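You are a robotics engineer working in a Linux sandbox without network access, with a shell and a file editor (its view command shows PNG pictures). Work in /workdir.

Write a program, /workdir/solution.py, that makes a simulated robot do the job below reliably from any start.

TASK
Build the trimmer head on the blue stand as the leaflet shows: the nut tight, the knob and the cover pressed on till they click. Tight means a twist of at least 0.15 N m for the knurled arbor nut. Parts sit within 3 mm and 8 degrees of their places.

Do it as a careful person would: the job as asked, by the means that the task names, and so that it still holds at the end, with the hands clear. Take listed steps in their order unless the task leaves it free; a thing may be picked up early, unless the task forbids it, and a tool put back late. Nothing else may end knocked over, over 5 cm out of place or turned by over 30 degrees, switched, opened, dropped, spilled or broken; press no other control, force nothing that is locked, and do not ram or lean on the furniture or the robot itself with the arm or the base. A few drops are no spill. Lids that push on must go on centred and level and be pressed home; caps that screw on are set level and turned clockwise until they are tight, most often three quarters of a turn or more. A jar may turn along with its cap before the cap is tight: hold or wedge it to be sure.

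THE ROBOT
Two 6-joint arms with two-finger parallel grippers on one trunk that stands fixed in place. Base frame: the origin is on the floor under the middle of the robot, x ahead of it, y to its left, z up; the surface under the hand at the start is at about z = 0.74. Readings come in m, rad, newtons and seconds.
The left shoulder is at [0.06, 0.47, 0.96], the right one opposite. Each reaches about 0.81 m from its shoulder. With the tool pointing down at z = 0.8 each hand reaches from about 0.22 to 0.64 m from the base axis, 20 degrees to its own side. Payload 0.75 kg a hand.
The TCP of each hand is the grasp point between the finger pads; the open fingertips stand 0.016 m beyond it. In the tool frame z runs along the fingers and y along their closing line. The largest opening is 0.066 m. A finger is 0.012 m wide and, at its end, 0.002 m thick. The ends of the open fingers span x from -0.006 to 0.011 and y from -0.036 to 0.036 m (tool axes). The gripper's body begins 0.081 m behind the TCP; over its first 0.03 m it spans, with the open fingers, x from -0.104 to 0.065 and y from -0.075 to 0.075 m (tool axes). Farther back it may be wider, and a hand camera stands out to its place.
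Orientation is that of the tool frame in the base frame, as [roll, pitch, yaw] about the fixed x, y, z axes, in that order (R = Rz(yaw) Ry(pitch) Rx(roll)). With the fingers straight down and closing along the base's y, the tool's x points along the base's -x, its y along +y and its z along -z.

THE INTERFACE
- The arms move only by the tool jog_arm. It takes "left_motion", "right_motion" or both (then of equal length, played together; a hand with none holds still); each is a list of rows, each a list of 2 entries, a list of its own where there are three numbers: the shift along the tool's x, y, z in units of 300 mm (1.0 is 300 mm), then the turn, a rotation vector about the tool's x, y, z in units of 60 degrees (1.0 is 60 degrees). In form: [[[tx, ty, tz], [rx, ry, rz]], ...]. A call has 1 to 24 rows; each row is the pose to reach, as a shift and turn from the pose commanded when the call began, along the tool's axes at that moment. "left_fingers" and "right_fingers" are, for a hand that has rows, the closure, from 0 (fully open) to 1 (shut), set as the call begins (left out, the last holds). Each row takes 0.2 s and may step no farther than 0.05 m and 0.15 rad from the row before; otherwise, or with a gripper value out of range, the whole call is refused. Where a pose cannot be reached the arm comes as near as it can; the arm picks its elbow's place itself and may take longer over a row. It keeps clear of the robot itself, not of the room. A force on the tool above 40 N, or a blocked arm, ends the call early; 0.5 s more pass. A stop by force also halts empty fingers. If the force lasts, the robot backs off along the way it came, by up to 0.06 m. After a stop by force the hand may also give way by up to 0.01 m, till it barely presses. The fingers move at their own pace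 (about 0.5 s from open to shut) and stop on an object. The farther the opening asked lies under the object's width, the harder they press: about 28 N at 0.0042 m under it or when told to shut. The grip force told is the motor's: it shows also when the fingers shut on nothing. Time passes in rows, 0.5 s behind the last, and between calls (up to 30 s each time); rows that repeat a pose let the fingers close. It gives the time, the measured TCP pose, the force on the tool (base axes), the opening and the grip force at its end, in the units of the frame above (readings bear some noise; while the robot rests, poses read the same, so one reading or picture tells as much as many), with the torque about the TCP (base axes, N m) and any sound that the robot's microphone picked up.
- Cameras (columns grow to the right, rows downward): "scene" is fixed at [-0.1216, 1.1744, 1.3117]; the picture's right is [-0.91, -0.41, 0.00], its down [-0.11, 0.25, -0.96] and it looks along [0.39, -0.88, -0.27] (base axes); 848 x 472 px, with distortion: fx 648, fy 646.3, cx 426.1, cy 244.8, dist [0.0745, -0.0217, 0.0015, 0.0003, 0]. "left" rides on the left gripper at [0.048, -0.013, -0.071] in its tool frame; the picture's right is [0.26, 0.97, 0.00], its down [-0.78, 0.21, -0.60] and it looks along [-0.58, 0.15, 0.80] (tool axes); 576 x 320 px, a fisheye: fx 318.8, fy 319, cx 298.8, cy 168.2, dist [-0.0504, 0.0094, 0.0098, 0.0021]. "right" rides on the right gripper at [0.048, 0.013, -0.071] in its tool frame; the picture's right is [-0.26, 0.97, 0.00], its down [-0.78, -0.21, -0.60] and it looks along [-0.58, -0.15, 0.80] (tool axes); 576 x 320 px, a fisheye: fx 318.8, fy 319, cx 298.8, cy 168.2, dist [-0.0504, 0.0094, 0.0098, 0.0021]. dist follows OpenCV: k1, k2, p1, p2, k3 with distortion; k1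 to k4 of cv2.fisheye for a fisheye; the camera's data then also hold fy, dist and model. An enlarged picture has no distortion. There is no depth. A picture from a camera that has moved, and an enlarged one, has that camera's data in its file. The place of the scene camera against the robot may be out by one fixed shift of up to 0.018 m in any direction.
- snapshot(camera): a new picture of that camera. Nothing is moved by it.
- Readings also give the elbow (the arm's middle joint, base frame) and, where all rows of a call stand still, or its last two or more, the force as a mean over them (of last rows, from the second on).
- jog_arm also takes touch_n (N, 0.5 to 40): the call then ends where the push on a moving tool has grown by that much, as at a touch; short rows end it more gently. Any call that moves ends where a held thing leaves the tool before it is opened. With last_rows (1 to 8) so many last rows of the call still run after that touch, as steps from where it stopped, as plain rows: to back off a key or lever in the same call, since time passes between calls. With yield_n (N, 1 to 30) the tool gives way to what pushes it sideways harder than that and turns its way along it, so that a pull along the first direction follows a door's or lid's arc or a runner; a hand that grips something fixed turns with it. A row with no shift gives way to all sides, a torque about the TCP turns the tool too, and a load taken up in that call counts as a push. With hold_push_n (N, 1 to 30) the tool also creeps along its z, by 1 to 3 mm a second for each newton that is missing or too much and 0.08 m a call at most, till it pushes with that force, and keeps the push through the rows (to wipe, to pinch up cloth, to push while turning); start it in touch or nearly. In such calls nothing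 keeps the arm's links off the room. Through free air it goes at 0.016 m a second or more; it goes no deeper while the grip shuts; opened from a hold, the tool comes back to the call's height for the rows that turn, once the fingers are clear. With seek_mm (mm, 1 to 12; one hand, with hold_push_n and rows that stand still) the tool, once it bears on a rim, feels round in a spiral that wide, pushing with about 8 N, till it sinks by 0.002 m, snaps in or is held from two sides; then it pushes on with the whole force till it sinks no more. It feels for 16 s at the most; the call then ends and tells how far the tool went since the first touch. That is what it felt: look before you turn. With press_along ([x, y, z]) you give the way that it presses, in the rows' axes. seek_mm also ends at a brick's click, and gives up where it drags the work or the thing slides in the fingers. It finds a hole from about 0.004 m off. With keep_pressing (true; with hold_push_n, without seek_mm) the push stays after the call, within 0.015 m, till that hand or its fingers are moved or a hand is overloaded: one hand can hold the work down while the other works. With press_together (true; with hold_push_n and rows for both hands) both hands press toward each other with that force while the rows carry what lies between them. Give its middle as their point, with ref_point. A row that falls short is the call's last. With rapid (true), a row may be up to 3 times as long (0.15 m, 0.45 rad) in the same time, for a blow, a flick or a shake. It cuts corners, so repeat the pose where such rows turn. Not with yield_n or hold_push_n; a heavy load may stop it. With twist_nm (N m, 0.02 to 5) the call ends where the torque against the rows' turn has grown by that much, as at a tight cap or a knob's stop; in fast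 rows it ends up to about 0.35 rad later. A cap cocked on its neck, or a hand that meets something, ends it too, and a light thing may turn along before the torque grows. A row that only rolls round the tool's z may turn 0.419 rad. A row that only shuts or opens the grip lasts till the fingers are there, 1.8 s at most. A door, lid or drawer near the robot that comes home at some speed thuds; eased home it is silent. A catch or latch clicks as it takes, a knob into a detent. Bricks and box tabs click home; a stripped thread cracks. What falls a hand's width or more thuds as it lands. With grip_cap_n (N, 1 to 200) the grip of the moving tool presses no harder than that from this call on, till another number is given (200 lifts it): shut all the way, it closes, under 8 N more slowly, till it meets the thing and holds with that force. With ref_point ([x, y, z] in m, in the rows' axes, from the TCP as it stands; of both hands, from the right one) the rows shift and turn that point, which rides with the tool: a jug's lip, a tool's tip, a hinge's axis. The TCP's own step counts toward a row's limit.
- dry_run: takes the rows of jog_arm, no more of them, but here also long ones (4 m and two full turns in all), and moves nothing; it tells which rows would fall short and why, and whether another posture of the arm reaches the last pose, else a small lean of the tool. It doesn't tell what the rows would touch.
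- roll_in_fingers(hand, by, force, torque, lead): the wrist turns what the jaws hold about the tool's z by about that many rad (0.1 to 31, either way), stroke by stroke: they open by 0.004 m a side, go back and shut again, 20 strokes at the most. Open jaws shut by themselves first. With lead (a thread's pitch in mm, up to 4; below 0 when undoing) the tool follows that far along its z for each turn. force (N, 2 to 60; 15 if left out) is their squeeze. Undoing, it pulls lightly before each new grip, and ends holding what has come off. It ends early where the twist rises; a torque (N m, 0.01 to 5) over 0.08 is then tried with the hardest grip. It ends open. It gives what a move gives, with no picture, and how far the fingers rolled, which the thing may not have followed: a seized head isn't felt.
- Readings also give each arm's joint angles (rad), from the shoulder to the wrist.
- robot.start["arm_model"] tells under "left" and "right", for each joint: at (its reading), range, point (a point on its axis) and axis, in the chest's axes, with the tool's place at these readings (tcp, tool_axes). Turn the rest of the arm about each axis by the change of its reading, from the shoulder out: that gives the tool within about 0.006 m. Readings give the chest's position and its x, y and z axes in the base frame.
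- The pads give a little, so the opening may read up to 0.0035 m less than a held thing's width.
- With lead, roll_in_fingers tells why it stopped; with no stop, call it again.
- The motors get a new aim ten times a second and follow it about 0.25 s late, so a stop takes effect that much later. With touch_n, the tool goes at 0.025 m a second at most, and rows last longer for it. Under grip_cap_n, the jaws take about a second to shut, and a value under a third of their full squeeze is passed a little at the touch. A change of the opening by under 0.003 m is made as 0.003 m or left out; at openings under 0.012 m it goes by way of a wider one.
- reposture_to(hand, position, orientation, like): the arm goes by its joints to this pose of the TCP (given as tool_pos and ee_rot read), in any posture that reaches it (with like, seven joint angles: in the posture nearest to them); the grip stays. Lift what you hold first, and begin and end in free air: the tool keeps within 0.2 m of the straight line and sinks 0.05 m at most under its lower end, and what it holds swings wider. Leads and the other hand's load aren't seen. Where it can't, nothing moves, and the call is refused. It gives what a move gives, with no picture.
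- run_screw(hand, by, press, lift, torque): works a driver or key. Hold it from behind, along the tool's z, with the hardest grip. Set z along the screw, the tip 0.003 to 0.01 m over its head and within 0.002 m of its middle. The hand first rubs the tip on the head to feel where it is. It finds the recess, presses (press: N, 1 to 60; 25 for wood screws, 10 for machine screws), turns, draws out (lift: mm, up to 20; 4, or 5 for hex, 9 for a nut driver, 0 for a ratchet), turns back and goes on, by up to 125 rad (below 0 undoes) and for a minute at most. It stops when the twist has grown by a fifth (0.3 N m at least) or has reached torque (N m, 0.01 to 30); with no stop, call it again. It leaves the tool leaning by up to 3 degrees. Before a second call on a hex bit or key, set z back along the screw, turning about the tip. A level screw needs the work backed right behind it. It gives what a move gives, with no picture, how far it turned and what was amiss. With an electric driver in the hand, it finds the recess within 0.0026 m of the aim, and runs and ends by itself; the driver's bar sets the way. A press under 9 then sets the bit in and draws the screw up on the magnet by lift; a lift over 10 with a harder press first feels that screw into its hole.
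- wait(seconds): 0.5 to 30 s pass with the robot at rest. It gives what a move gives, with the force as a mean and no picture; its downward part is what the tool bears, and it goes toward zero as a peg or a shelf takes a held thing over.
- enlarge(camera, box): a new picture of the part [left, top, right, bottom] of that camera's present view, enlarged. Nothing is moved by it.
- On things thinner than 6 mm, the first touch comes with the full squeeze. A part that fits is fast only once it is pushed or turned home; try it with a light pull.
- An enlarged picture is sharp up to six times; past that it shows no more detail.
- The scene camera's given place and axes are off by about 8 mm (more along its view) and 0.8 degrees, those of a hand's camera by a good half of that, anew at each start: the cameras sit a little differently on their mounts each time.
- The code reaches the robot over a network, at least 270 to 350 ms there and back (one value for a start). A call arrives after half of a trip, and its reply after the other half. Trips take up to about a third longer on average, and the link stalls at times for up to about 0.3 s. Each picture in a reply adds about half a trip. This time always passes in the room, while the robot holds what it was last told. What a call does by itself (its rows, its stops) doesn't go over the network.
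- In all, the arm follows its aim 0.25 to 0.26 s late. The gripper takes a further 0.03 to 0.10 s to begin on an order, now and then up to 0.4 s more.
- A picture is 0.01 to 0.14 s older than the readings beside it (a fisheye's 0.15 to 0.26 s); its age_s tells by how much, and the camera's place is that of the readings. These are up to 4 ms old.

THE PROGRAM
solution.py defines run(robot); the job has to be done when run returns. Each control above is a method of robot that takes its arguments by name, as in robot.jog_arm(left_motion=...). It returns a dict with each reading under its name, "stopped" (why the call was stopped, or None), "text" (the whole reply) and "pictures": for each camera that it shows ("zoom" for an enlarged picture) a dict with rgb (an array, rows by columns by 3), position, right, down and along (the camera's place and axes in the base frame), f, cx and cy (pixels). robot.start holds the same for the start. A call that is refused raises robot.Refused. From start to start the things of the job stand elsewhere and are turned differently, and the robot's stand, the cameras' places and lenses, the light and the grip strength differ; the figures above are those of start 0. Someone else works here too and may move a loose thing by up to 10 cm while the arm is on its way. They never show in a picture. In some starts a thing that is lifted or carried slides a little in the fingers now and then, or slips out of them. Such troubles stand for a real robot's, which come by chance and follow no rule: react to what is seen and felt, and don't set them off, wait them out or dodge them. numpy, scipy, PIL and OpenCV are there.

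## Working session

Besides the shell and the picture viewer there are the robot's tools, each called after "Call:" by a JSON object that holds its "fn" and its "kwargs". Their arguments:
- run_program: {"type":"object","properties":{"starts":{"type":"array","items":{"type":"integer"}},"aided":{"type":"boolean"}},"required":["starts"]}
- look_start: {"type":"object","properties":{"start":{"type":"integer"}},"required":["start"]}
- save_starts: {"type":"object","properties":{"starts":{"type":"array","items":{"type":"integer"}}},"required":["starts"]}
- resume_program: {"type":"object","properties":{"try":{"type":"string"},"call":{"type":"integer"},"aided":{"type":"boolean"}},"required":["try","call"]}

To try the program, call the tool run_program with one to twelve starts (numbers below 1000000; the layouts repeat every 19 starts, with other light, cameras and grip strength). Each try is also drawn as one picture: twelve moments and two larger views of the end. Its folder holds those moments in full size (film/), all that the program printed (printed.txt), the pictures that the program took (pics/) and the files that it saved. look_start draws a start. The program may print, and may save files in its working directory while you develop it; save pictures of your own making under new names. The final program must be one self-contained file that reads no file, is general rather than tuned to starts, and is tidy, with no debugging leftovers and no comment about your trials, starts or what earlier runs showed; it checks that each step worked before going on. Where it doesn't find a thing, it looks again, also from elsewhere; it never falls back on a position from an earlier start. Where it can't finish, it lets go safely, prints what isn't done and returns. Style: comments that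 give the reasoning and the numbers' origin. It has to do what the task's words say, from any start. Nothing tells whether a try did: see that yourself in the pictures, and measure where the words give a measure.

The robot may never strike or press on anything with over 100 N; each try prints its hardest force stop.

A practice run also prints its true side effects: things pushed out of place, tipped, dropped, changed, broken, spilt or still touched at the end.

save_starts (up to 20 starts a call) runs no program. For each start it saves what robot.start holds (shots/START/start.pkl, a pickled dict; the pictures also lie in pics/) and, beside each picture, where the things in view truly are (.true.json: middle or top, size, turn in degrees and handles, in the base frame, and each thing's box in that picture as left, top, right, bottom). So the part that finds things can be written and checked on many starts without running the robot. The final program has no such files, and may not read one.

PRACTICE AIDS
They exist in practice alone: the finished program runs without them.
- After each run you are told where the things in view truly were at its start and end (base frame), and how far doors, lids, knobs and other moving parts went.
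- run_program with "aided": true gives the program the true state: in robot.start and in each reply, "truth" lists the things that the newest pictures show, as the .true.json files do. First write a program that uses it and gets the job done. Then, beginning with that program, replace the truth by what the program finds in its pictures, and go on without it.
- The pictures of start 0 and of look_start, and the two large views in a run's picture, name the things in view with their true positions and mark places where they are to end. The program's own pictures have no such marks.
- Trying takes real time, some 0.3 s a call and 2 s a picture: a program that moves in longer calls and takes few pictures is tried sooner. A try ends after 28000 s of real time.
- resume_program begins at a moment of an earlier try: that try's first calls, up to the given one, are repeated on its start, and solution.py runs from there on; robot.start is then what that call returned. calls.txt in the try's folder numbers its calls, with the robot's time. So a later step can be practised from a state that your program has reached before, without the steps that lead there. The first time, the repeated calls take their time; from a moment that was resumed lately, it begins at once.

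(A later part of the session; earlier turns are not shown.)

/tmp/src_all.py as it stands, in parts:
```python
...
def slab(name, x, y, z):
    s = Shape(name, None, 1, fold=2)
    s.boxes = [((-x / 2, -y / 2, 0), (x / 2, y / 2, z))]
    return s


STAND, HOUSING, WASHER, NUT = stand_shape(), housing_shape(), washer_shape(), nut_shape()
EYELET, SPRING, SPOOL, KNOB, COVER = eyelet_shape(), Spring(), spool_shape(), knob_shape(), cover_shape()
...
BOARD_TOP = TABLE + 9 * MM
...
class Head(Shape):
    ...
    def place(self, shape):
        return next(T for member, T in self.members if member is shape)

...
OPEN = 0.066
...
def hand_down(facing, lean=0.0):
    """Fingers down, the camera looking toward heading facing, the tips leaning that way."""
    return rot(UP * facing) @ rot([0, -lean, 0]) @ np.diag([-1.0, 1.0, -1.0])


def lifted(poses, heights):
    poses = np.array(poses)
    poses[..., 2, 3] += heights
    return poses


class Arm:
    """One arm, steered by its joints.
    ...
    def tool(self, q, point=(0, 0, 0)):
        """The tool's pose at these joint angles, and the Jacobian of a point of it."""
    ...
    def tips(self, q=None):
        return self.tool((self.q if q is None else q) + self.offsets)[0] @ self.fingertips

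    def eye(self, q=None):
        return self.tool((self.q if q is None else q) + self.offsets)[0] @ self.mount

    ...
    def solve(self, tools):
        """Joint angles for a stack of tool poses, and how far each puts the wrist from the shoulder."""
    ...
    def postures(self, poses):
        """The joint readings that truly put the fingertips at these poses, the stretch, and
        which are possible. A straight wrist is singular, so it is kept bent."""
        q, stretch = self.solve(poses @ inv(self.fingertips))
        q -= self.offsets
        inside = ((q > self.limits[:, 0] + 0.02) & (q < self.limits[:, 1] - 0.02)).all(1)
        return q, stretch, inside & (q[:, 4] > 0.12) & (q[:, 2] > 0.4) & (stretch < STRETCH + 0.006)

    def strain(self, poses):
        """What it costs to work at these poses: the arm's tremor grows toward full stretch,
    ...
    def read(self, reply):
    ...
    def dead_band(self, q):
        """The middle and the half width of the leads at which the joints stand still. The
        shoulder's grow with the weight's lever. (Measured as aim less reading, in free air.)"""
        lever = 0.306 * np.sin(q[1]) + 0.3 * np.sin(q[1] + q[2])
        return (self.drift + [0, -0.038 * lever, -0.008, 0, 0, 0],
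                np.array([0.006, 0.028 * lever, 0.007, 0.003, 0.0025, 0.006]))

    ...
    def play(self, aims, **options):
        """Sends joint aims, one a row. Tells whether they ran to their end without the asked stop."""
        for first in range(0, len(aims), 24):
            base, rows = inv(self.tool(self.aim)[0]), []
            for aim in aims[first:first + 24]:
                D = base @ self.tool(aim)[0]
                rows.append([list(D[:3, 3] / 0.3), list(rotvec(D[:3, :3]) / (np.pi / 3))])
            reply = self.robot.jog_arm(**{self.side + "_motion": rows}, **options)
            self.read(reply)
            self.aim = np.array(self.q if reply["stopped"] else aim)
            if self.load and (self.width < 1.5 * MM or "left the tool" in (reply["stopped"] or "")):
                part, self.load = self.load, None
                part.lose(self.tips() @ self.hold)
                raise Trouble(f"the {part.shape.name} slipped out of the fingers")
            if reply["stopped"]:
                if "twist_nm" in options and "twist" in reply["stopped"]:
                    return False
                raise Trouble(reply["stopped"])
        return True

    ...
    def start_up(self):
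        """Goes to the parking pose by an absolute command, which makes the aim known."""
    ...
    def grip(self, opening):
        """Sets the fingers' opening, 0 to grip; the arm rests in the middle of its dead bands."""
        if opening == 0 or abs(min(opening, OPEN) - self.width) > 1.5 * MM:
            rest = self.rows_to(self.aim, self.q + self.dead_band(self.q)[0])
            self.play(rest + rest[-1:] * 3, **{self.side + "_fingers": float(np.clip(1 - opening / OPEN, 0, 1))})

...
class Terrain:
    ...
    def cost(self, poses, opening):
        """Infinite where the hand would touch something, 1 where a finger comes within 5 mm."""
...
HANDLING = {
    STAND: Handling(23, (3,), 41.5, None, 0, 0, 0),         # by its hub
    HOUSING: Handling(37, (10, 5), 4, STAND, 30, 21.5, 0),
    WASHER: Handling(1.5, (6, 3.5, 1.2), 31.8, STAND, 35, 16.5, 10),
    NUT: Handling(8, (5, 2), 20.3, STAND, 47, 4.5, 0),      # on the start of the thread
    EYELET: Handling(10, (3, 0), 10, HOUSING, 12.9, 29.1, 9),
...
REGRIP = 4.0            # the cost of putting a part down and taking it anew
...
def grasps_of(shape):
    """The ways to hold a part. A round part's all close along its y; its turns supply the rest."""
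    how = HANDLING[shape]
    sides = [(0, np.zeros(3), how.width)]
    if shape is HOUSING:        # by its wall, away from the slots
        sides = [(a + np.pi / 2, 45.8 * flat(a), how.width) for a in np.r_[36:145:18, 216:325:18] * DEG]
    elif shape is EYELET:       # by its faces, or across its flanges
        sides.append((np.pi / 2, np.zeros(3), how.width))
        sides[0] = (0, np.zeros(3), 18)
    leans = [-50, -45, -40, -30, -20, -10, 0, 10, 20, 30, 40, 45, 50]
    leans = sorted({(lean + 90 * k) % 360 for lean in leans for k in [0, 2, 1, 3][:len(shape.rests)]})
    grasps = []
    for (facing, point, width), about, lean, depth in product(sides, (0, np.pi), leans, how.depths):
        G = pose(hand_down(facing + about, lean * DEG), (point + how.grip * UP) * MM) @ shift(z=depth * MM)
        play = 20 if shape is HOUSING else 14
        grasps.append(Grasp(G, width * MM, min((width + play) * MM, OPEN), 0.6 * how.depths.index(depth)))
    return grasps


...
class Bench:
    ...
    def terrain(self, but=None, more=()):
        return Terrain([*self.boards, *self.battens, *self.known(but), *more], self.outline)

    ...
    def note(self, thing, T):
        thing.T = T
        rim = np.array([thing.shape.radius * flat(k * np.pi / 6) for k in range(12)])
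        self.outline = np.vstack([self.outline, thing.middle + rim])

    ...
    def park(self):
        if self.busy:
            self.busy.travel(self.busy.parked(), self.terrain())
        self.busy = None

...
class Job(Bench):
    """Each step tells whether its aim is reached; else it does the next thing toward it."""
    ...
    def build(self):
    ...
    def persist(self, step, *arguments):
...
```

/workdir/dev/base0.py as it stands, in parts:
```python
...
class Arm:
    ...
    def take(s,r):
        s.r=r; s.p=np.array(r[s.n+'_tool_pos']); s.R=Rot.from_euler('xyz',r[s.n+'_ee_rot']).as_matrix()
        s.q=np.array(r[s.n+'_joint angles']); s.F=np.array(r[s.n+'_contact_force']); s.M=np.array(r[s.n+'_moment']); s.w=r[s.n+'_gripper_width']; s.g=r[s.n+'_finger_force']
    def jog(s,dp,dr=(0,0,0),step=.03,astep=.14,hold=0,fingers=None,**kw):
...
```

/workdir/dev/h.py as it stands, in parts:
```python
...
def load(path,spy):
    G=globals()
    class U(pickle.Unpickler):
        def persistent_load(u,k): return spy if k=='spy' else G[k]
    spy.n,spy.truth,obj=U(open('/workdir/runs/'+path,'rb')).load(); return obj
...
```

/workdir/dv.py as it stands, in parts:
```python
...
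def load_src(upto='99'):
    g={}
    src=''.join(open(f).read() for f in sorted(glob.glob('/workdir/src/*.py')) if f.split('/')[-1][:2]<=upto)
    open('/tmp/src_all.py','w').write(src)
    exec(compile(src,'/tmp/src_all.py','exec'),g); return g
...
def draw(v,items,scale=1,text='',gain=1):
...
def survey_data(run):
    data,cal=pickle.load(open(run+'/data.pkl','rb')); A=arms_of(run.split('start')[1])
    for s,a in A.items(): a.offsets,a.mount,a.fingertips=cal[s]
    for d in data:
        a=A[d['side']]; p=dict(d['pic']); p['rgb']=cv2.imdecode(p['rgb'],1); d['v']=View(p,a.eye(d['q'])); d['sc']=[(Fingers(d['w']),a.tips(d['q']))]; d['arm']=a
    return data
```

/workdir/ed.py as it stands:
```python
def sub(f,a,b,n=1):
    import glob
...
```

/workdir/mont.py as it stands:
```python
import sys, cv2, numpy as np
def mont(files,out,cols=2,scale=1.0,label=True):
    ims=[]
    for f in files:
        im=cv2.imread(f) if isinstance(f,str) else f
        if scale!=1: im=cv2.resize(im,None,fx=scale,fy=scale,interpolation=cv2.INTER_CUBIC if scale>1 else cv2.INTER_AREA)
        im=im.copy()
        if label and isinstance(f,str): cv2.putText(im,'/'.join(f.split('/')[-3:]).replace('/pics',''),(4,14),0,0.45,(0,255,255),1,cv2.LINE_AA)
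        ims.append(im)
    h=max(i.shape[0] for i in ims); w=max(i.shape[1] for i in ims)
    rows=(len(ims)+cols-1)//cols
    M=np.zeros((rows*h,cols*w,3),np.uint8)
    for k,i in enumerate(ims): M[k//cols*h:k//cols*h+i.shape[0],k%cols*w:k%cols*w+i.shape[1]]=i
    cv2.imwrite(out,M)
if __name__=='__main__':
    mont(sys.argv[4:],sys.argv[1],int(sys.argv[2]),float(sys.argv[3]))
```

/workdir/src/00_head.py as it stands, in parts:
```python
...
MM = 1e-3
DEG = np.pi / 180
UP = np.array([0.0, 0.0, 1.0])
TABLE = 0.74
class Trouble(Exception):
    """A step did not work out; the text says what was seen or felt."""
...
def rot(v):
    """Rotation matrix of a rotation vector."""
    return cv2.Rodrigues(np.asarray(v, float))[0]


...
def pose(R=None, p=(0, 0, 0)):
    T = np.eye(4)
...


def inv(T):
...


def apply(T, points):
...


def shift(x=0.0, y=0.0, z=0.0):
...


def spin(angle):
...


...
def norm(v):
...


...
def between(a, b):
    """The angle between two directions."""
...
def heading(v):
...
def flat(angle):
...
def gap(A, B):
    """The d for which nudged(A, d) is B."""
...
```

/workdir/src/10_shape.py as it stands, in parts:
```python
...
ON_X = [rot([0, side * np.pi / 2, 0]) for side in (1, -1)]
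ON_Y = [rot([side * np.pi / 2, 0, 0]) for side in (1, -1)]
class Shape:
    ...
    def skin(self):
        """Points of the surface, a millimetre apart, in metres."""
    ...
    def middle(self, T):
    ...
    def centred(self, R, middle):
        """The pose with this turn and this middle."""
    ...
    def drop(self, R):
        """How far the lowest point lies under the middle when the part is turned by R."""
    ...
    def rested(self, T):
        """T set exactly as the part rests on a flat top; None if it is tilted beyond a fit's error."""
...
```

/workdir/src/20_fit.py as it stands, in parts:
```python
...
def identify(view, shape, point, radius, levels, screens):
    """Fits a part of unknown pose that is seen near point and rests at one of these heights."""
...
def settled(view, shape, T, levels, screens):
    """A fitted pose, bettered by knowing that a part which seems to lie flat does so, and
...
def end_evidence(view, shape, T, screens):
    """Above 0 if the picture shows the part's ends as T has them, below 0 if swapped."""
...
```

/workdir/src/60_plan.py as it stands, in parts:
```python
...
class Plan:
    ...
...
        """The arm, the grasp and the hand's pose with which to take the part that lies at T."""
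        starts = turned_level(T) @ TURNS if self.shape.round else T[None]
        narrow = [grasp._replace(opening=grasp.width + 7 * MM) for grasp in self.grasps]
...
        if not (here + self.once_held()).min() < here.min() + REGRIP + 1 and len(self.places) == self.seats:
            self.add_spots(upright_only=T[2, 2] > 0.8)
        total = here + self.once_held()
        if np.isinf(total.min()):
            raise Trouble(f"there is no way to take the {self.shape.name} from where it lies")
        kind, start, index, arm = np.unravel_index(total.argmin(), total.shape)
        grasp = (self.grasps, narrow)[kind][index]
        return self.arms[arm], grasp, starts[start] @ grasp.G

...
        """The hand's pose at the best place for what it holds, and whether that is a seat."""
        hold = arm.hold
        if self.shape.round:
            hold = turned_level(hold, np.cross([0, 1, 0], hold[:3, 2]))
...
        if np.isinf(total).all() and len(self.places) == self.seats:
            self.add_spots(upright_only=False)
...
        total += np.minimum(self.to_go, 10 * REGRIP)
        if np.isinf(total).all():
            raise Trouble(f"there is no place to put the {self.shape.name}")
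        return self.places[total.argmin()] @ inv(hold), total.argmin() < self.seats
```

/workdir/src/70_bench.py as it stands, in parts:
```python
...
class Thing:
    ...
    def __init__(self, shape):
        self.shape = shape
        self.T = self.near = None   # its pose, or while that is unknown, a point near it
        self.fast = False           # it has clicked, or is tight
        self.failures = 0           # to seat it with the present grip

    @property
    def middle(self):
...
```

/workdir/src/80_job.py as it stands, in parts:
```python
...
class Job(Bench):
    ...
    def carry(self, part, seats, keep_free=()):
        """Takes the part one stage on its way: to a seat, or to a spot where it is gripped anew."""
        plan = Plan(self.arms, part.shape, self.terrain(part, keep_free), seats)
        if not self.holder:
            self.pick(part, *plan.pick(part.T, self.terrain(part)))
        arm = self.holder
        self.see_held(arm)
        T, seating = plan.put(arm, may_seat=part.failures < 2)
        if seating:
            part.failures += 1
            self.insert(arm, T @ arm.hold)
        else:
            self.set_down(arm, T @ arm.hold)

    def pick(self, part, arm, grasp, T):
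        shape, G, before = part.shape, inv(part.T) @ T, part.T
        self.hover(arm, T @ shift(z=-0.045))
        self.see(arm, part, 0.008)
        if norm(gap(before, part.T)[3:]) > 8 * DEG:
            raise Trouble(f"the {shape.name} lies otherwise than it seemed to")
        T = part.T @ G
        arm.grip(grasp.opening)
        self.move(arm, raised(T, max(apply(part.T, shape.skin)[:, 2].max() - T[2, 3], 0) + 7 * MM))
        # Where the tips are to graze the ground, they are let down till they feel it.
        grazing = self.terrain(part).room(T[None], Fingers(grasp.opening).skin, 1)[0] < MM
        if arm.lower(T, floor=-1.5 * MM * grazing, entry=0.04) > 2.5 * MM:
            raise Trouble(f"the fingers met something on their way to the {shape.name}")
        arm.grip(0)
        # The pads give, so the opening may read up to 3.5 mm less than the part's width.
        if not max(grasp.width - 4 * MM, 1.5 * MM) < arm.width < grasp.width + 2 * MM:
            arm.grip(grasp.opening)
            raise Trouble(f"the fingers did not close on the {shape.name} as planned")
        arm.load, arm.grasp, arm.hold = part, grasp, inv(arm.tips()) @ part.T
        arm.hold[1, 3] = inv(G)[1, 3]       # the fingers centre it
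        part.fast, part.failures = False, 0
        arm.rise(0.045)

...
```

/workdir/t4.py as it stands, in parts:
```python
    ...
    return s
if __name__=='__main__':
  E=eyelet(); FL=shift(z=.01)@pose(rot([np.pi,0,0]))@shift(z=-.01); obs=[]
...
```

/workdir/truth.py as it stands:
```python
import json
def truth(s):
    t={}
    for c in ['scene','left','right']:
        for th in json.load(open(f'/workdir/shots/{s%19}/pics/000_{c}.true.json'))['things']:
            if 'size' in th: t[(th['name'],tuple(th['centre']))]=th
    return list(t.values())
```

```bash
        """At each pose, the least height of these points of the hand over the map."""''')
sub('50_terrain.py','heights[self.cells(P)]','self.heights(P, margin)')
sub('50_terrain.py','HAND_BODY, self.roomy)','HAND_BODY, 5)')
sub('50_terrain.py','for heights, worse in (self.roomy, 1), (self.tight, np.inf):','for margin, worse in (5, 1), (1, np.inf):')
sub('50_terrain.py','fingers, heights) < 0','fingers, margin) < 0')
sub('50_terrain.py','self.roomy[self.cells(points[:, None] + round_it)]','self.heights(points[:, None] + round_it, 5)')
sub('30_arm.py','points, terrain.wide)','points, 15)')
sub('80_job.py','.skin, "tight")','.skin, 1)',2)
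sub('30_arm.py','''    def press(self):
        """Presses down ever harder, up to just under the robot's stop at 40 N, till it clicks."""
        clicks, aside = self.clicks, np.zeros(3)
        for newtons in 9, 15, 21, 26, 30, 33, 35:
''','''    def press(self, clicks):
        """Presses down ever harder, up to just under the robot's stop at 40 N, till one more
        click than so many is heard."""
        aside = np.zeros(3)
        for newtons in 9, 15, 21, 26, 30, 33, 35:
''')
s=open('src/60_plan.py').read()
a=s.index('    def table(self'); b=s.index('    def add_spots')
s=s[:a]+s[b:]
s=s.replace('class Plan:','''def handling_costs(arms, terrain, places, grasps, seating=None):
    """The cost of each arm's holding a part by each grasp at each place. For seats, seating is
    the part's Handling."""
    poses = places[:, None] @ np.array([grasp.G for grasp in grasps])
    openings = np.array([grasp.width + RELEASE if seating else grasp.opening for grasp in grasps])
    openings = np.broadcast_to(openings, poses.shape[:2])
    lean, roll = np.arccos(np.clip(-poses[..., 2, 2], -1, 1)), np.abs(poses[..., 2, 1])
    cost = np.full(poses.shape[:2] + (len(arms),), np.inf)
    # The hand comes down plumb, so the line on which the fingers close has to be nearly level.
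    fair = (lean < 62 * DEG) & (roll < 0.35)
    if fair.any():
        above = (seating.entry + 10) * MM if seating else 0.02
        for k, arm in enumerate(arms):
            strain = np.maximum(arm.strain(poses[fair]), arm.strain(lifted(poses[fair], above)))
            cost[fair, k] = (strain + 0.7 * lean[fair] ** 2) * (4 if seating else 1) + 4 * roll[fair]
    if seating:
        poses = lifted(poses, seating.short * MM)
    for opening in np.unique(openings):
        test = np.isfinite(cost).any(2) & (openings == opening)
        cost[test] += terrain.cost(poses[test], opening)[:, None]
    return cost


class Plan:''')
s=s.replace('self.table(self.places, self.grasps, True)','handling_costs(arms, terrain, self.places, self.grasps, HANDLING[shape])')
s=s.replace('self.table(places, self.grasps, False)','handling_costs(self.arms, self.terrain, places, self.grasps)')
s=s.replace('def pick(self, T):','def pick(self, T, terrain):')
s=s.replace('''        here = np.array([self.table(starts, self.grasps, False), 1 + self.table(starts, narrow, False)])
''','''        here = np.array([handling_costs(self.arms, terrain, starts, self.grasps),
                         handling_costs(self.arms, terrain, starts, narrow) + 1])
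''')
s=s.replace('def put(self, arm, grasp, may_seat):','def put(self, arm, may_seat):').replace('[grasp._replace(G=inv(hold))]','[arm.grasp._replace(G=inv(hold))]')
s=s.replace('''        total = self.table(self.places[:self.seats], grasps, True, [arm]).ravel() + (0 if may_seat else np.inf)
''','''        total = handling_costs([arm], self.terrain, self.places[:self.seats], grasps, HANDLING[self.shape]).ravel()
        total += 0 if may_seat else np.inf
''')
s=s.replace('self.table(self.places[self.seats:], grasps, False, [arm])','handling_costs([arm], self.terrain, self.places[self.seats:], grasps)')
open('src/60_plan.py','w').write(s)
E
cat > ed.py <<'E'
def sub(f,a,b,n=1):
    import glob
    f=glob.glob('/workdir/src/'+f+'*')[0]
    s=open(f).read(); assert s.count(a)==n,(f,a,s.count(a)); open(f,'w').write(s.replace(a,b))
E
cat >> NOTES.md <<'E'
## context 5
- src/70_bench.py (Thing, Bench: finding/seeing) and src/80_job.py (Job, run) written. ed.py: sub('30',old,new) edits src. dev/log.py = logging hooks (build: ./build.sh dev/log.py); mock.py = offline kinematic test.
E
./build.sh; python3 -c "import dv"
```

```text
(no output)
```

```bash
cd /workdir && cat > mock.py <<'E'
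import dv,sys,pickle,time,traceback
G=dv.load_src(); globals().update({k:v for k,v in G.items() if not k.startswith('__')})
from truth import truth
np.set_printoptions(precision=3,suppress=True,linewidth=200)
class Mock:
    class Refused(Exception): pass
    def __init__(s,n):
        s.start=pickle.load(open(f'shots/{n%19}/start.pkl','rb')); s.A={k:Arm(s,k) for k in('left','right')}; s.t=0; s.calls=0; s.w={'left':OPEN,'right':OPEN}; s.closew=.02
    def reply(s,stop=None):
        r=dict(text='',stopped=stop); s.calls+=1
        for k,a in s.A.items():
            T=a.tool(a.q)[0]; r.update({k+'_tool_pos':T[:3,3],k+'_ee_rot':Rotation.from_matrix(T[:3,:3]).as_euler('xyz'),k+'_joint angles':np.insert(a.q,2,0),k+'_contact_force':[0,0,0],k+'_moment':[0,0,0],k+'_gripper_width':s.w[k]})
        return r
    def to(s,a,T):
        q,st=a.solve(T[None]); q=q[0]
        if st[0]>.6055 or (q<a.limits[:,0]).any() or (q>a.limits[:,1]).any(): print('UNREACH',q,st)
        a.aim=q; m,h=a.dead_band(q); a.q=np.clip(a.q,q-m-h,q-m+h)
    def reposture_to(s,hand,position,orientation,like):
        s.to(s.A[hand],pose(Rotation.from_euler('xyz',orientation).as_matrix(),position)); return s.reply()
    def jog_arm(s,**k):
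        side='left' if 'left_motion' in k else 'right'; a=s.A[side]; B=P=a.tool(a.aim)[0]; f=3 if k.get('rapid') else 1
        assert 1<=len(k[side+'_motion'])<=24
        for t,r in k[side+'_motion']:
            T=B@pose(rot(np.array(r)*np.pi/3),np.array(t)*.3); d=gap(P,T); P=T
            if norm(d[:3])>.05*f or norm(d[3:])>.15*f: print('ROW',d)
            q0=a.aim; s.to(a,T); s.t+=.2
            if np.abs(a.aim-q0)[:5].max()>.35: print('JUMP',q0,a.aim)
        s.t+=.9
        if side+'_fingers' in k: c=k[side+'_fingers']; s.w[side]=OPEN*(1-c) if c<1 else s.closew
        return s.reply('twist' if 'twist_nm' in k and len(k[side+'_motion'])<8 else None)
class J(Job):
    def get_bearings(s):
        free=[s.head]+s.loose
        for t in truth(s.n):
            n=t['name'].split()[-1]; c=np.array(t['centre'])
            if n=='board': s.boards.append((slab('board',222,182,9),shift(c[0],c[1],TABLE)@spin(t['yaw']*DEG)))
            for th in free:
                if th.shape.name==n and th.T is None:
                    R=rot(UP*t['yaw']*DEG)@(ON_X[0] if t['tilt']>60 else np.eye(3))
                    z=t['foot_top_z'][0]; z=TABLE if z<.7415 and not 3<t['tilt']<60 else .757 if n=='washer' else BOARD_TOP
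                    s.note(th,th.shape.centred(R,np.r_[c[:2],z+th.shape.drop(R)])); break
        s.outline=np.vstack([s.outline]+[apply(T,sh.skin[::41]) for sh,T in s.boards])
    def survey(s): pass
    def see(s,*a): pass
    def see_held(s,*a): pass
    def see_member(s,*a): pass
    def d(s,arm,T): q,st,_=arm.postures(T[None]); return f'{arm.side[0]}{between(-T[:3,2],UP)/DEG:.0f}°{st[0]*100:.0f}'
    def pick(s,part,arm,grasp,T):
        print(f' {part.shape.name[:3]}:{s.d(arm,T)}'+('n' if grasp.opening-grasp.width<.01 else '')+('F' if abs(grasp.width-.018)<1e-4 else ''),end=''); arm.robot.closew=grasp.width-.001; Job.pick(s,part,arm,grasp,T)
    def insert(s,arm,place): print('>'+s.d(arm,place@inv(arm.hold))[1:],end=''); Job.insert(s,arm,place)
    def set_down(s,arm,place):
        print('_'+s.d(arm,place@inv(arm.hold))[1:],end=''); p=arm.load; Job.set_down(s,arm,place); p.T=place
    def tighten(s,nut,loose): s.arms[0].robot.closew=.019; Job.tighten(s,nut,loose)
    def shove(s,arm,T,o,h,way): print(f' [shove {s.d(arm,T)} {way[:2]}]',end=''); Job.shove(s,arm,T,o,h,way)
def press(a,c): a.clicks+=1
Arm.press=press
def tinit(s,m): Exception.__init__(s,m); print(f' !{m}!',end='')
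Trouble.__init__=tinit
if __name__=='__main__':
  for n in map(int,sys.argv[1:]):
    r=Mock(n); j=J(r); j.n=n; t=time.time(); print(n,end=':')
    try: j.build(); j.park()
    except Trouble as e: pass
    print(f'  T={r.t:.0f} calls={r.calls} cpu={time.time()-t:.0f}',flush=True)
E
timeout 550 python3 mock.py 10 0 1
```

```text
10: hou:l0°44>0°52 was:l0°38>0°52 nut:l0°41>0°52 eye:l20°50>22°49 !the eyelet stops 6 mm above its seat!>22°49 eye:l10°44>11°56 spr:r20°39>20°55 spo:r30°45>30°52 kno:r30°36>30°52 cov:r30°40>30°52  T=841 calls=335 cpu=14
0: [shove l20°55 [-0.03  0.02]] hou:l10°49>10°51 was:l10°37>10°52 nut:l10°46>10°52 eye:l0°35F !the fingers met something on their way to the eyelet! eye:l0°35F_0°45 eye:l40°46F_49°50 eye:l0°45>0°52 eye:l20°46>20°53 spr:r30°41>30°53 spo:r30°43>30°53 kno:l20°55>19°49 cov:r30°39>30°53 [shove l20°41 [ 0.038 -0.026]]  T=957 calls=392 cpu=27
1: [shove l30°56 [-0.14 -0.01]] hou:l0°53>0°54 was:l10°35>10°54 nut:l10°48>10°54 eye:l45°49nF_45°54 eye:l10°41>10°52 eye:l20°50>20°55 spr:r10°32 !the fingers met something on their way to the spring! spr:r10°32>12°52 spo:r10°54>11°52 kno:r10°43>10°53 cov:r10°39>11°52 !there is no room to push the stand back! !there is no room to push the stand back! !there is no room to push the stand back! !there is no room to push the stand back! !there is no room to push the stand back! !there is no room to push the stand back! !there is no room to push the stand back! !there is no room to push the stand back!  T=956 calls=394 cpu=21
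```

```bash
cd /workdir && cat > t1.py <<'E'
from mock import *
L=[]
s0=Arm.sink
def sink(a,T,p,depth,sway,turns):
    q=a.q; z=a.tips()[2,3]; s0(a,T,p,depth,sway,turns); L.append((depth*1e3,(z-a.tips()[2,3])*1e3,(a.q-q)*1e3,a.drift*1e3,a.q))
Arm.sink=sink
def tinit(s,m):
    Exception.__init__(s,m); print(m)
    for l in L[-6:]: print(*l)
Trouble.__init__=tinit
r=Mock(10); j=J(r); j.n=10; j.build()
E
python3 t1.py
```

```text
 hou:l0°44>0°52 was:l0°38>0°52 nut:l0°41>0°52 eye:l20°50>22°49the eyelet stops 6 mm above its seat
5.0 3.1005630197091794 [ -0.      3.974   4.507   2.145 -10.168  -4.007] [ 0.372 25.709 16.408 -6.867 -5.835  7.053] [0.742 0.639 1.49  0.409 1.118 1.091]
5.0 3.0848914095154 [ 0.     4.082  4.282  2.168 -9.968 -3.999] [ 0.372 25.709 16.408 -6.867 -5.835  7.053] [0.742 0.643 1.494 0.412 1.108 1.087]
5.0 3.069010468990885 [ 0.     4.189  4.056  2.189 -9.765 -3.985] [ 0.372 25.709 16.408 -6.867 -5.835  7.053] [0.742 0.647 1.498 0.414 1.098 1.083]
2.8 0.2289372228836406 [ 0.     0.192  0.291  1.177 -5.015 -0.   ] [ 0.372 25.709 16.408 -6.867 -5.835  7.053] [0.742 0.647 1.498 0.415 1.093 1.083]
2.8 0.24808595173930748 [-0.     0.195  0.265 -0.877 -1.192  0.   ] [ 0.372 25.709 16.408 -6.867 -5.835  7.053] [0.742 0.648 1.499 0.414 1.092 1.083]
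2.8 0.009448829012326243 [0.    0.198 0.239 1.989 0.224 0.   ] [ 0.372 25.709 16.408 -6.867 -5.835  7.053] [0.742 0.648 1.499 0.416 1.092 1.083]
>22°49 eye:l10°44>11°56 spr:r20°39>20°55 spo:r30°45>30°52 kno:r30°36>30°52 cov:r30°40>30°52
```

```bash
cd /workdir && python3 - <<'E'
s=open('mock.py').read()
s=s.replace("""        return s.reply('twist' if 'twist_nm' in k and len(k[side+'_motion'])<8 else None)""","""        if 'twist_nm' in k and len(k[side+'_motion'])<8: a.aim=a.q.copy(); return s.reply('twist')
        return s.reply()""")
s=s.replace("print(f' !{m}!',end='')","print(f' !{m[:40]}!',end='')")
open('mock.py','w').write(s)
E
(timeout 550 python3 mock.py 0 2 3 4 5 6 7 8 9 > /tmp/m1 2>&1 & timeout 550 python3 mock.py 11 12 13 14 15 16 17 18 > /tmp/m2 2>&1; wait); cat /tmp/m1 /tmp/m2 | sed 's/\( ![^!]*!\)\1\+/\1xN/g'
```

```text
0: [shove l20°55 [-0.03  0.02]] hou:l10°49>10°51 was:l10°37>10°52 nut:l10°46>10°52 eye:l0°35F_0°45 eye:l40°46F_50°51 eye:l0°45>0°52 eye:l20°46>20°53 spr:r30°41>30°53 spo:r30°43>30°53 kno:l20°55>20°48 cov:r30°39>30°53 [shove l20°41 [ 0.038 -0.026]]  T=921 calls=377 cpu=47
2: hou:l30°54_30°54 hou:r0°42>0°48 was:l0°54_0°53 was:r0°53>0°47 nut:r20°54>20°41 eye:r20°58n>20°46 eye:r10°58>10°52 spr:r10°29>10°51 spo:r0°34>0°47 kno:r0°33>0°48 cov:r10°23>10°51  T=877 calls=348 cpu=35
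3: [shove r20°54 [-0.08  0.  ]] hou:l20°47>20°53 was:l20°37>20°54 nut:l20°47>20°54 eye:l20°52>20°54 eye:l0°49_0°51 eye:r10°54>10°50 spr:r10°40>10°52 spo:r20°53>20°48 kno:r10°38>10°52 cov:r10°46>10°52 [shove r20°48 [0.09 0.  ]]  T=885 calls=367 cpu=34
4: eye:l20°53_20°52 [shove l30°57 [-0.13  0.  ]] hou:l10°50>10°54 was:l10°38>10°52 nut:l10°45>10°52 eye:l0°40>0°51 eye:r30°48>30°53 spr:r30°41>30°54 spo:r30°55>30°54 kno:r30°47>30°54 cov:r30°46>30°54 [shove l20°47 [0.14 0.  ]]  T=881 calls=369 cpu=39
5: eye:l0°52F_0°51 [shove l30°57 [-0.15 -0.01]] hou:l0°48>0°54 was:l10°33>10°52 nut:l10°44>10°52 !there is no way to take the eyelet from !xN  T=414 calls=180 cpu=49
6: hou:l30°41>30°55 was:l0°39_0°54 was:r0°54>0°54 nut:r20°56>20°46 eye:l30°40>30°55 eye:l40°58>40°55 spr:r0°38>0°54 spo:r0°38>0°54 kno:r20°26>20°47 cov:r10°34>10°50  T=822 calls=322 cpu=36
7: nut:l10°54_10°43 [shove r20°56 [-0.11 -0.01]] hou:l10°44>10°53 was:l10°34>10°55 nut:l20°42>20°52 eye:l10°39>10°54 eye:l20°46>20°55 spr:r33°39_60°37 spr:r10°45>10°52 spo:r10°54>10°52 kno:r10°43>10°52 cov:r10°46>10°52 [shove r20°47 [0.12  0.011]]  T=973 calls=399 cpu=42
8: [shove l30°56 [-0.09 -0.02]] hou:l20°54>20°53 was:l20°43>20°54 nut:l20°47>20°54 eye:l30°54F_30°53 eye:l20°51>20°53 eye:l20°57F_20°57 eye:r0°44>0°51 spr:r10°43>10°52 spo:r10°52>10°52 kno:r10°34>10°52 cov:r10°40>10°52 [shove r20°45 [0.1   0.022]]  T=938 calls=388 cpu=29
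9: hou:l40°58>40°55 was:l0°48_0°52 was:r0°52>0°43 nut:r20°57>20°50 !there is no way to take the eyelet from !xN  T=416 calls=164 cpu=31
11: hou:l10°37>10°53 was:l10°33>10°55 nut:l20°42>20°52 eye:l10°57F_10°42 eye:l40°50F_50°53 eye:l10°44>10°55 eye:l20°42>20°53 spr:r0°34>0°53 spo:r0°45>0°53 kno:r0°28>0°53 cov:r0°42>0°53  T=851 calls=343 cpu=41
12: hou:r30°59>30°45 was:l0°52_0°55 was:r0°54>0°50 nut:r0°55>0°50 !there is no way to take the eyelet from !xN  T=392 calls=158 cpu=53
13: [shove l20°54 [-0.07  0.  ]] hou:l0°50>0°53 was:l10°34>10°51 nut:l10°42>10°51 eye:l10°41F_10°41 eye:l0°39>0°52 eye:l20°37>20°53 spr:r20°44>20°54 spo:r20°51>20°55 kno:r20°35>20°55 cov:r20°43>20°55 [shove l20°47 [0.08 0.  ]]  T=866 calls=359 cpu=36
14: [shove r40°56 [-0.09  0.06]] hou:l45°59>45°52 was:l10°57>10°51 nut:l10°53>10°51 eye:l10°55>10°52 eye:l20°57>20°48 spr:l30°56>30°48 spo:r40°51>40°55 kno:r40°41>40°55 cov:r40°46>40°54 [shove l20°41 [ 0.098 -0.066]]  T=913 calls=359 cpu=41
15: hou:l0°43>0°53 was:l0°31>0°53 nut:l0°43>0°53 eye:l0°50>0°50 eye:l10°41>10°52 spr:r10°44>10°55 spo:r20°50>20°51 kno:r10°32>10°55 cov:r20°41>20°51  T=711 calls=293 cpu=24
16: hou:l40°47>40°56 was:l0°43_0°52 was:r0°52>0°54 nut:r0°50>0°54 eye:l0°46_0°52 eye:r0°52>0°51 eye:r20°55>20°52 spr:r0°27>0°54 spo:r10°43>10°50 kno:r0°36>0°54 cov:r10°37>10°51  T=870 calls=347 cpu=40
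17: hou:l40°43>40°54 was:l0°39_0°53 was:r0°50>0°55 nut:r20°57>20°48 eye:l0°40_0°54 eye:r10°47>10°52 eye:r20°51>20°48 spr:r10°25_10°58 spr:r60°53>30°54 spo:r10°39>10°52 kno:r10°36>10°52 cov:r10°28>10°52  T=954 calls=370 cpu=41
18: hou:l10°45>10°54 was:l10°31>10°55 nut:l10°39>10°55 eye:l10°46>10°53 eye:l20°41>20°54 spr:r10°48>10°53 spo:r20°54>20°50 kno:r10°40>10°54 cov:r10°50>10°54  T=743 calls=302 cpu=28
```

```bash
cd /workdir && cat > t1.py <<'E'
from dv import *
for s in range(19):
  for t in truth(s):
    if t['tilt']>2 and max(t['size'])<.12: c=np.array(t['centre']); print(s,t['name'].split()[-1],t['centre'],t['yaw'],t['tilt'],t['foot_top_z'],[round(norm(c[:2]-[.06,y]),2) for y in(.47,-.47)])
ims=[]
for r in ('028_start43','028_start47','028_start50','028_start38','028_start39','028_start49'):
    for d in survey_data('runs/'+r):
        if isinstance(d['tag'],tuple) and 'eyelet' in d['tag'][0] and d['tag'][1]['tilt']>50: im=draw(d['v'],[],text=str(int(r[-2:])%19))
    ims.append(im)
mont(ims,'v/a.png',3,.6)
E
python3 t1.py
```

```text
0 eyelet [0.324, 0.24, 0.745] 158.0 90 [0.74, 0.75] [0.35, 0.76]
0 knob [0.287, -0.103, 0.757] -65.0 20 [0.737, 0.777] [0.62, 0.43]
1 eyelet [0.331, 0.199, 0.749] -101.0 90 [0.74, 0.758] [0.38, 0.72]
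1 spool [0.528, -0.148, 0.772] -130.0 12 [0.737, 0.808] [0.78, 0.57]
2 cover [0.26, -0.467, 0.759] 79.0 10 [0.738, 0.78] [0.96, 0.2]
4 housing [0.605, 0.345, 0.768] -75.0 9 [0.738, 0.798] [0.56, 0.98]
4 spool [0.601, -0.111, 0.773] -63.0 12 [0.737, 0.808] [0.79, 0.65]
4 knob [0.414, -0.056, 0.757] -96.0 19 [0.738, 0.776] [0.63, 0.54]
4 cover [0.561, -0.283, 0.759] 97.0 10 [0.737, 0.781] [0.9, 0.53]
5 housing [0.52, 0.361, 0.769] 168.0 10 [0.737, 0.801] [0.47, 0.95]
5 eyelet [0.56, 0.213, 0.745] 110.0 90 [0.74, 0.75] [0.56, 0.85]
6 cover [0.407, -0.382, 0.758] 36.0 8 [0.736, 0.78] [0.92, 0.36]
7 housing [0.507, 0.311, 0.769] 1.0 9 [0.739, 0.798] [0.47, 0.9]
7 spring [0.401, -0.126, 0.753] -145.0 90 [0.737, 0.77] [0.69, 0.48]
8 knob [0.356, -0.272, 0.758] 30.0 25 [0.737, 0.78] [0.8, 0.36]
8 cover [0.479, -0.372, 0.761] -35.0 13 [0.735, 0.787] [0.94, 0.43]
9 eyelet [0.534, -0.049, 0.745] 70.0 90 [0.74, 0.75] [0.7, 0.63]
10 housing [0.538, 0.391, 0.769] -120.0 11 [0.737, 0.801] [0.48, 0.98]
10 knob [0.303, -0.246, 0.758] -172.0 23 [0.738, 0.777] [0.76, 0.33]
11 eyelet [0.483, 0.053, 0.745] -174.0 90 [0.74, 0.75] [0.59, 0.67]
12 eyelet [0.563, -0.094, 0.749] -110.0 90 [0.74, 0.758] [0.76, 0.63]
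12 cover [0.406, -0.53, 0.758] 158.0 8 [0.736, 0.78] [1.06, 0.35]
13 housing [0.528, 0.201, 0.768] 45.0 9 [0.737, 0.8] [0.54, 0.82]
13 knob [0.329, -0.229, 0.758] 42.0 24 [0.737, 0.779] [0.75, 0.36]
14 housing [0.735, 0.17, 0.769] -177.0 10 [0.736, 0.802] [0.74, 0.93]
17 housing [0.493, 0.127, 0.769] -14.0 10 [0.739, 0.799] [0.55, 0.74]
17 spring [0.252, -0.364, 0.754] 74.0 90 [0.74, 0.767] [0.86, 0.22]
17 knob [0.318, -0.193, 0.758] -15.0 24 [0.738, 0.778] [0.71, 0.38]
17 cover [0.274, -0.295, 0.76] 177.0 12 [0.738, 0.782] [0.79, 0.28]
```

View /workdir/v/a.png

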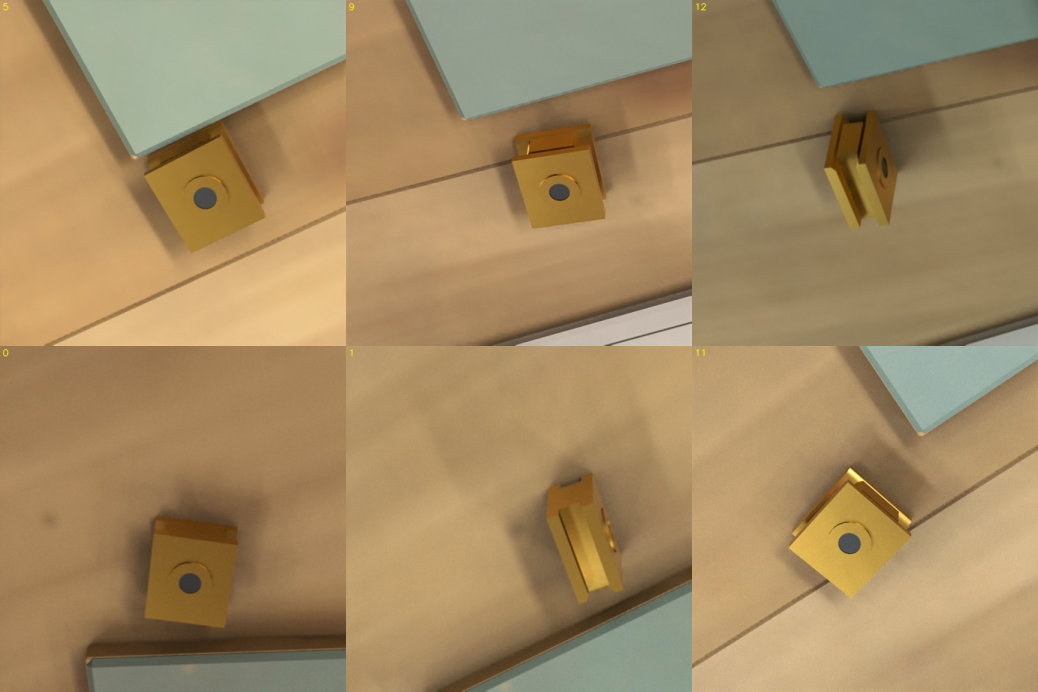

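```bash
cd /workdir && python3 - <<'E'
from ed import sub
sub('60','''    sides = [(0, np.zeros(3), how.width)]
    if shape is HOUSING:        # by its wall, away from the slots
        sides = [(a + np.pi / 2, 45.8 * flat(a), how.width) for a in np.r_[36:145:18, 216:325:18] * DEG]
    elif shape is EYELET:       # by its faces, or across its flanges
        sides.append((np.pi / 2, np.zeros(3), how.width))
        sides[0] = (0, np.zeros(3), 18)
''','''    sides = [(np.eye(4), how.width)]
    if shape is HOUSING:        # by its wall, away from the slots
        sides = [(spin(a) @ shift(y=45.8 * MM), how.width) for a in np.r_[-54:55:18, 126:235:18] * DEG]
    elif shape is EYELET:       # by its faces, across its flanges or by its ends
        sides = [(spin(np.pi / 2), how.width), (np.eye(4), 18), (pose(ON_Y[0]), 20)]
''')
sub('60','''    for (facing, point, width), about, lean, depth in product(sides, (0, np.pi), leans, how.depths):
        G = pose(hand_down(facing + about, lean * DEG), (point + how.grip * UP) * MM) @ shift(z=depth * MM)
''','''    for (side, width), facing, lean, depth in product(sides, (0, np.pi), leans, how.depths):
        G = shift(z=how.grip * MM) @ side @ pose(hand_down(facing, lean * DEG)) @ shift(z=depth * MM)
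''')
s=open('mock.py').read()
s=s.replace("(ON_X[0] if t['tilt']>60 else np.eye(3))","((ON_Y if n=='eyelet' and np.ptp(t['foot_top_z'])>.015 else ON_X)[s.n>18] if t['tilt']>60 else np.eye(3))")
s=s.replace("'F' if abs(grasp.width-.018)<1e-4 else ''","{.018:'F',.02:'E'}.get(round(grasp.width,4),'')")
open('mock.py','w').write(s)
E
cat > t1.py <<'E'
from dv import *
out={}
for r in ('028_start43','028_start47','028_start50','028_start38','028_start39','028_start49','028_start45','028_start55'):
    for d in survey_data('runs/'+r):
        if isinstance(d['tag'],tuple) and d['tag'][1]['tilt']>50: e=d
    sh=EYELET if 'eye' in e['tag'][0] else SPRING
    f=identify(e['v'],sh,np.array(e['tag'][1]['centre']),.02,[TABLE,BOARD_TOP],e['sc']); T=settled(e['v'],sh,f.T,[TABLE,BOARD_TOP],e['sc'])
    print(r,f.score,T[:3,2],T[:3,0],sh.middle(T)-e['tag'][1]['centre'],end_evidence(e['v'],sh,T,e['sc'])); out[int(r[-2:])%19]=sh.rested(T)[:3,:3]
pickle.dump(out,open('lying.pkl','wb'))
E
python3 t1.py; python3 - <<'E'
s=open('/workdir/mock.py').read()
s=s.replace("""                    z=t['foot_top_z'][0]""","""                    if t['tilt']>60: R=pickle.load(open('lying.pkl','rb'))[s.n%19]
                    z=t['foot_top_z'][0]""")
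open('/workdir/mock.py','w').write(s)
E
cd /workdir; (timeout 550 python3 mock.py 0 1 5 7 > /tmp/m1 2>&1 & timeout 550 python3 mock.py 9 11 12 17 > /tmp/m2 2>&1; wait); cat /tmp/m1 /tmp/m2 | sed 's/\( ![^!]*!\)\1\+/\1xN/g'
```

```text
028_start43 0.6273875791167318 [ 0.9712  0.2369 -0.0255] [-0.0074 -0.0769 -0.997 ] [0.0015 0.004  0.0004] 3.2647822069967276
0:Traceback (most recent call last):
  File "/workdir/mock.py", line 64, in <module>
    try: j.build(); j.park()
         ~~~~~~~^^
  File "/tmp/src_all.py", line 1744, in build
    self.get_bearings()
    ~~~~~~~~~~~~~~~~~^^
  File "/workdir/mock.py", line 41, in get_bearings
    if t['tilt']>60: R=pickle.load(open('lying.pkl','rb'))[s.n%19]
                                   ~~~~^^^^^^^^^^^^^^^^^^
FileNotFoundError: [Errno 2] No such file or directory: 'lying.pkl'
9:Traceback (most recent call last):
  File "/workdir/mock.py", line 64, in <module>
    try: j.build(); j.park()
         ~~~~~~~^^
  File "/tmp/src_all.py", line 1744, in build
    self.get_bearings()
    ~~~~~~~~~~~~~~~~~^^
  File "/workdir/mock.py", line 41, in get_bearings
    if t['tilt']>60: R=pickle.load(open('lying.pkl','rb'))[s.n%19]
                                   ~~~~^^^^^^^^^^^^^^^^^^
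FileNotFoundError: [Errno 2] No such file or directory: 'lying.pkl'Traceback (most recent call last):
  File "/workdir/t1.py", line 8, in <module>
    print(r,f.score,T[:3,2],T[:3,0],sh.middle(T)-e['tag'][1]['centre'],end_evidence(e['v'],sh,T,e['sc'])); out[int(r[-2:])%19]=sh.rested(T)[:3,:3]
                                                                                                                               ~~~~~~~~~~~~^^^^^^^
TypeError: 'NoneType' object is not subscriptable
```

```bash
cd /workdir && sed -i 's/sh.rested(T)\[:3,:3\]/T[:3,:3]/' t1.py && python3 t1.py;  (timeout 550 python3 mock.py 0 1 5 7 > /tmp/m1 2>&1 & timeout 550 python3 mock.py 9 11 12 17 > /tmp/m2 2>&1; wait); cat /tmp/m1 /tmp/m2 | sed 's/\( ![^!]*!\)\1\+/\1xN/g'
```

```text
028_start43 0.6273875791167318 [ 0.9712  0.2369 -0.0255] [-0.0074 -0.0769 -0.997 ] [0.0015 0.004  0.0004] 3.2647822069967276
028_start47 0.716246588172227 [ 0.9289 -0.3703 -0.001 ] [ 0.0009 -0.0003  1.    ] [-0.0062 -0.0011 -0.0014] 32.7837231535448
028_start50 0.7670912902334219 [ 0.9386 -0.3451 -0.    ] [ 0.3451  0.9386 -0.    ] [-0.0032  0.0039 -0.0003] 30.95851616741888
028_start38 0.7397751021222326 [-0.8097  0.5869 -0.0002] [-0.0005 -0.001  -1.    ] [ 0.0042 -0.0073  0.0008] 6.426733023849977
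028_start39 0.6642030306093262 [-0.9804  0.1968 -0.0003] [-0.1968 -0.9804 -0.0002] [0.0024 0.0024 0.0001] 16.718034596134984
028_start49 0.8029167074335112 [ 0.3132 -0.9497 -0.0004] [ 0.0004 -0.0003  1.    ] [ 0.0025 -0.0004 -0.0008] 19.15303148785614
028_start45 0.6356613649064227 [-0.5575  0.8302  0.0006] [-0.1686 -0.1139  0.9791] [-0.0029 -0.0017  0.0008] 60.57026113957002
028_start55 0.5900225134370027 [-0.9615  0.275   0.0004] [0.2737 0.957  0.0963] [ 0.0005 -0.0002  0.0003] 83.3593770594845
0: [shove l20°55 [-0.03  0.02]] hou:l10°49>10°51 was:l10°37>10°52 nut:l10°46>10°52 eye:l0°35F_0°45 eye:l40°46F_50°51 eye:l0°45>0°52 eye:l20°46>20°53 spr:r30°41>30°53 spo:r30°43>30°53 kno:l20°55>20°48 cov:r30°39>30°53 [shove l20°41 [ 0.038 -0.026]]  T=921 calls=377 cpu=46
1: [shove l30°56 [-0.14 -0.01]] hou:l0°53>0°54 was:l10°35>10°54 nut:l10°48>10°54 eye:l0°39_0°48 eye:l50°47>40°50 eye:l10°50>10°52 spr:r10°32>10°52 spo:r10°54>10°52 kno:r10°43>10°53 cov:r10°39>10°52 !there is no room to push the stand back!xN  T=859 calls=355 cpu=41
5: eye:l0°52F_0°51 [shove l30°57 [-0.15 -0.01]] hou:l0°48>0°54 was:l10°33>10°52 nut:l10°44>10°52 eye:l10°53F !there is no place to put the eyelet!xN  T=425 calls=183 cpu=50
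7: nut:l10°54_10°43 [shove r20°56 [-0.11 -0.01]] hou:l10°44>10°53 was:l10°34>10°55 nut:l20°42>20°52 eye:l10°39>10°54 eye:l20°46>20°55 spr:r30°48_60°37 spr:r10°45>10°52 spo:r10°54>10°52 kno:r10°43>10°52 cov:r10°46>10°52 [shove r20°47 [0.12  0.011]]  T=967 calls=397 cpu=33
9: hou:l40°58>40°55 was:l0°48_0°52 was:r0°52>0°43 nut:r20°57>20°50 eye:l40°58F_40°48 eye:r45°54F_45°52 eye:r0°53>0°43 eye:r0°53>0°44 spr:r10°26>10°47 spo:r0°37>0°44 kno:r10°23>10°48 cov:r0°32>0°44  T=937 calls=372 cpu=48
11: hou:l10°37>10°53 was:l10°33>10°55 nut:l20°42>20°52 eye:l10°58E_10°52 eye:l50°53F_40°42 eye:r0°54>0°49 eye:l20°42>20°53 spr:r0°34>0°53 spo:r0°45>0°53 kno:r0°28>0°53 cov:r0°42>0°53  T=877 calls=349 cpu=42
12: hou:r30°59>30°45 was:l0°52_0°55 was:r0°54>0°50 nut:r0°55>0°50 eye:r30°58_30°48 eye:r50°54>40°40 eye:r0°53>0°48 spr:r10°24>10°54 spo:r0°39>0°50 kno:r10°28>10°54 cov:r0°35>0°51  T=846 calls=340 cpu=37
17: hou:l40°43>40°54 was:l0°39_0°53 was:r0°50>0°55 nut:r20°57>20°48 eye:l0°40_0°54 eye:r10°47>10°52 eye:r20°51>20°48 spr:r40°34n_50°54 spr:r10°53>10°52 spo:r10°39>10°52 kno:r10°36>10°52 cov:r10°28>10°52  T=949 calls=372 cpu=39
```

```bash
cd /workdir && python3 - <<'E'
from ed import sub
sub('60','''        grasps = [arm.grasp._replace(G=inv(hold))]
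        total = handling_costs([arm], self.terrain, self.places[:self.seats], grasps, HANDLING[self.shape]).ravel()
        total += 0 if may_seat else np.inf
''','''
        def costs(places, seating=None):
            # A part that was gripped deeper than planned may drop by that much.
            grasp = arm.grasp._replace(G=inv(hold))
            return handling_costs([arm], self.terrain, lifted(places, 3 * MM), [grasp], seating).ravel()

        total = costs(self.places[:self.seats], HANDLING[self.shape]) + (0 if may_seat else np.inf)
''')
sub('60','''        total = np.r_[total, handling_costs([arm], self.terrain, self.places[self.seats:], grasps).ravel()]
        total += np.minimum(self.to_go, 10 * REGRIP)
''','''        total = np.r_[total, costs(self.places[self.seats:])] + np.minimum(self.to_go, 10 * REGRIP)
''')
sub('60','''    def pick(self, T, terrain):
        """The arm, the grasp and the hand's pose with which to take the part that lies at T."""
''','''    def pick(self, T, terrain, failed):
        """The arm, the grasp and the hand's pose with which to take the part that lies at T;
        if possible, with the fingers on other sides of it than in the hand poses that failed."""
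''')
sub('60','''        if not (here +''','''        poses = starts[:, None] @ np.array([grasp.G for grasp in self.grasps])
        for other in failed:
            here += 3 * (poses[..., :3, 1] @ other[:3, 1])[..., None] ** 8
        if not (here +''')
sub('60','''        grasp = (self.grasps, narrow)[kind][index]
        return self.arms[arm], grasp, starts[start] @ grasp.G
''','''        return self.arms[arm], (self.grasps, narrow)[kind][index], poses[start, index]
''')
sub('70','''        self.failures = 0           # to seat it with the present grip
''','''        self.failures = 0           # to seat it with the present grip
        self.missed = []            # hand poses at which it could not be gripped
''')
sub('80','plan.pick(part.T, self.terrain(part))','plan.pick(part.T, self.terrain(part), part.missed)')
sub('80','''        T = part.T @ G
        arm.grip(grasp.opening)
''','''        T = part.T @ G
        part.missed.append(T)
        arm.grip(grasp.opening)
''')
sub('80','part.fast, part.failures = False, 0','part.fast, part.failures, part.missed = False, 0, []')
E
cat > t1.py <<'E'
from mock import *
r=Mock(1); j=J(r); j.n=1
for a in j.arms: a.start_up()
j.get_bearings(); j.persist(j.draw_stand_near); j.loose=[]; print(j.head.T[:3,3],j.dragged)
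t=j.terrain()
for arm, turn, lean in product(j.arms, (0, -0.4, 0.4), (0.45, 0.35)):
    along = flat(heading(-j.dragged) + turn)
    T = pose(hand_down(heading(along), lean), j.head.T[:3, 3] - 0.072 * along + 8 * MM * UP)
    way = (0.01 - j.dragged @ along) * along
    print(arm.side,turn,lean,arm.strain(np.array([T, shift(*way) @ T])),t.cost(T[None], OPEN))
E
python3 t1.py; python3 mock.py 5
```

```text
 [shove l30°56 [-0.14 -0.01]][ 0.368 -0.012  0.74 ] [-0.14 -0.01  0.  ]
left 0 0.45 [0.142 0.508] [inf]
left 0 0.35 [0.114 0.842] [inf]
left -0.4 0.45 [0.117 0.158] [inf]
left -0.4 0.35 [0.074 0.538] [inf]
left 0.4 0.45 [1.149 0.713] [inf]
left 0.4 0.35 [0.964 0.743] [inf]
right 0 0.45 [0.144 0.09 ] [inf]
right 0 0.35 [0.106 0.216] [inf]
right -0.4 0.45 [0.163 0.153] [inf]
right -0.4 0.35 [0.14  0.177] [inf]
right 0.4 0.45 [0.357 0.037] [inf]
right 0.4 0.35 [0.114 0.061] [inf]
5: eye:l0°52F_0°51 [shove l30°57 [-0.15 -0.01]] hou:l0°48>0°54 was:l10°33>10°52 nut:l10°44>10°52 eye:l10°53F_10°42 eye:l40°54F_50°49 eye:l0°44>0°51 eye:l30°52>30°56 spr:r30°50>30°52 spo:r30°54>30°52 kno:r30°46>30°52 cov:r30°53>30°52 [shove l26°47 [0.16  0.011]]  T=982 calls=414 cpu=23
```

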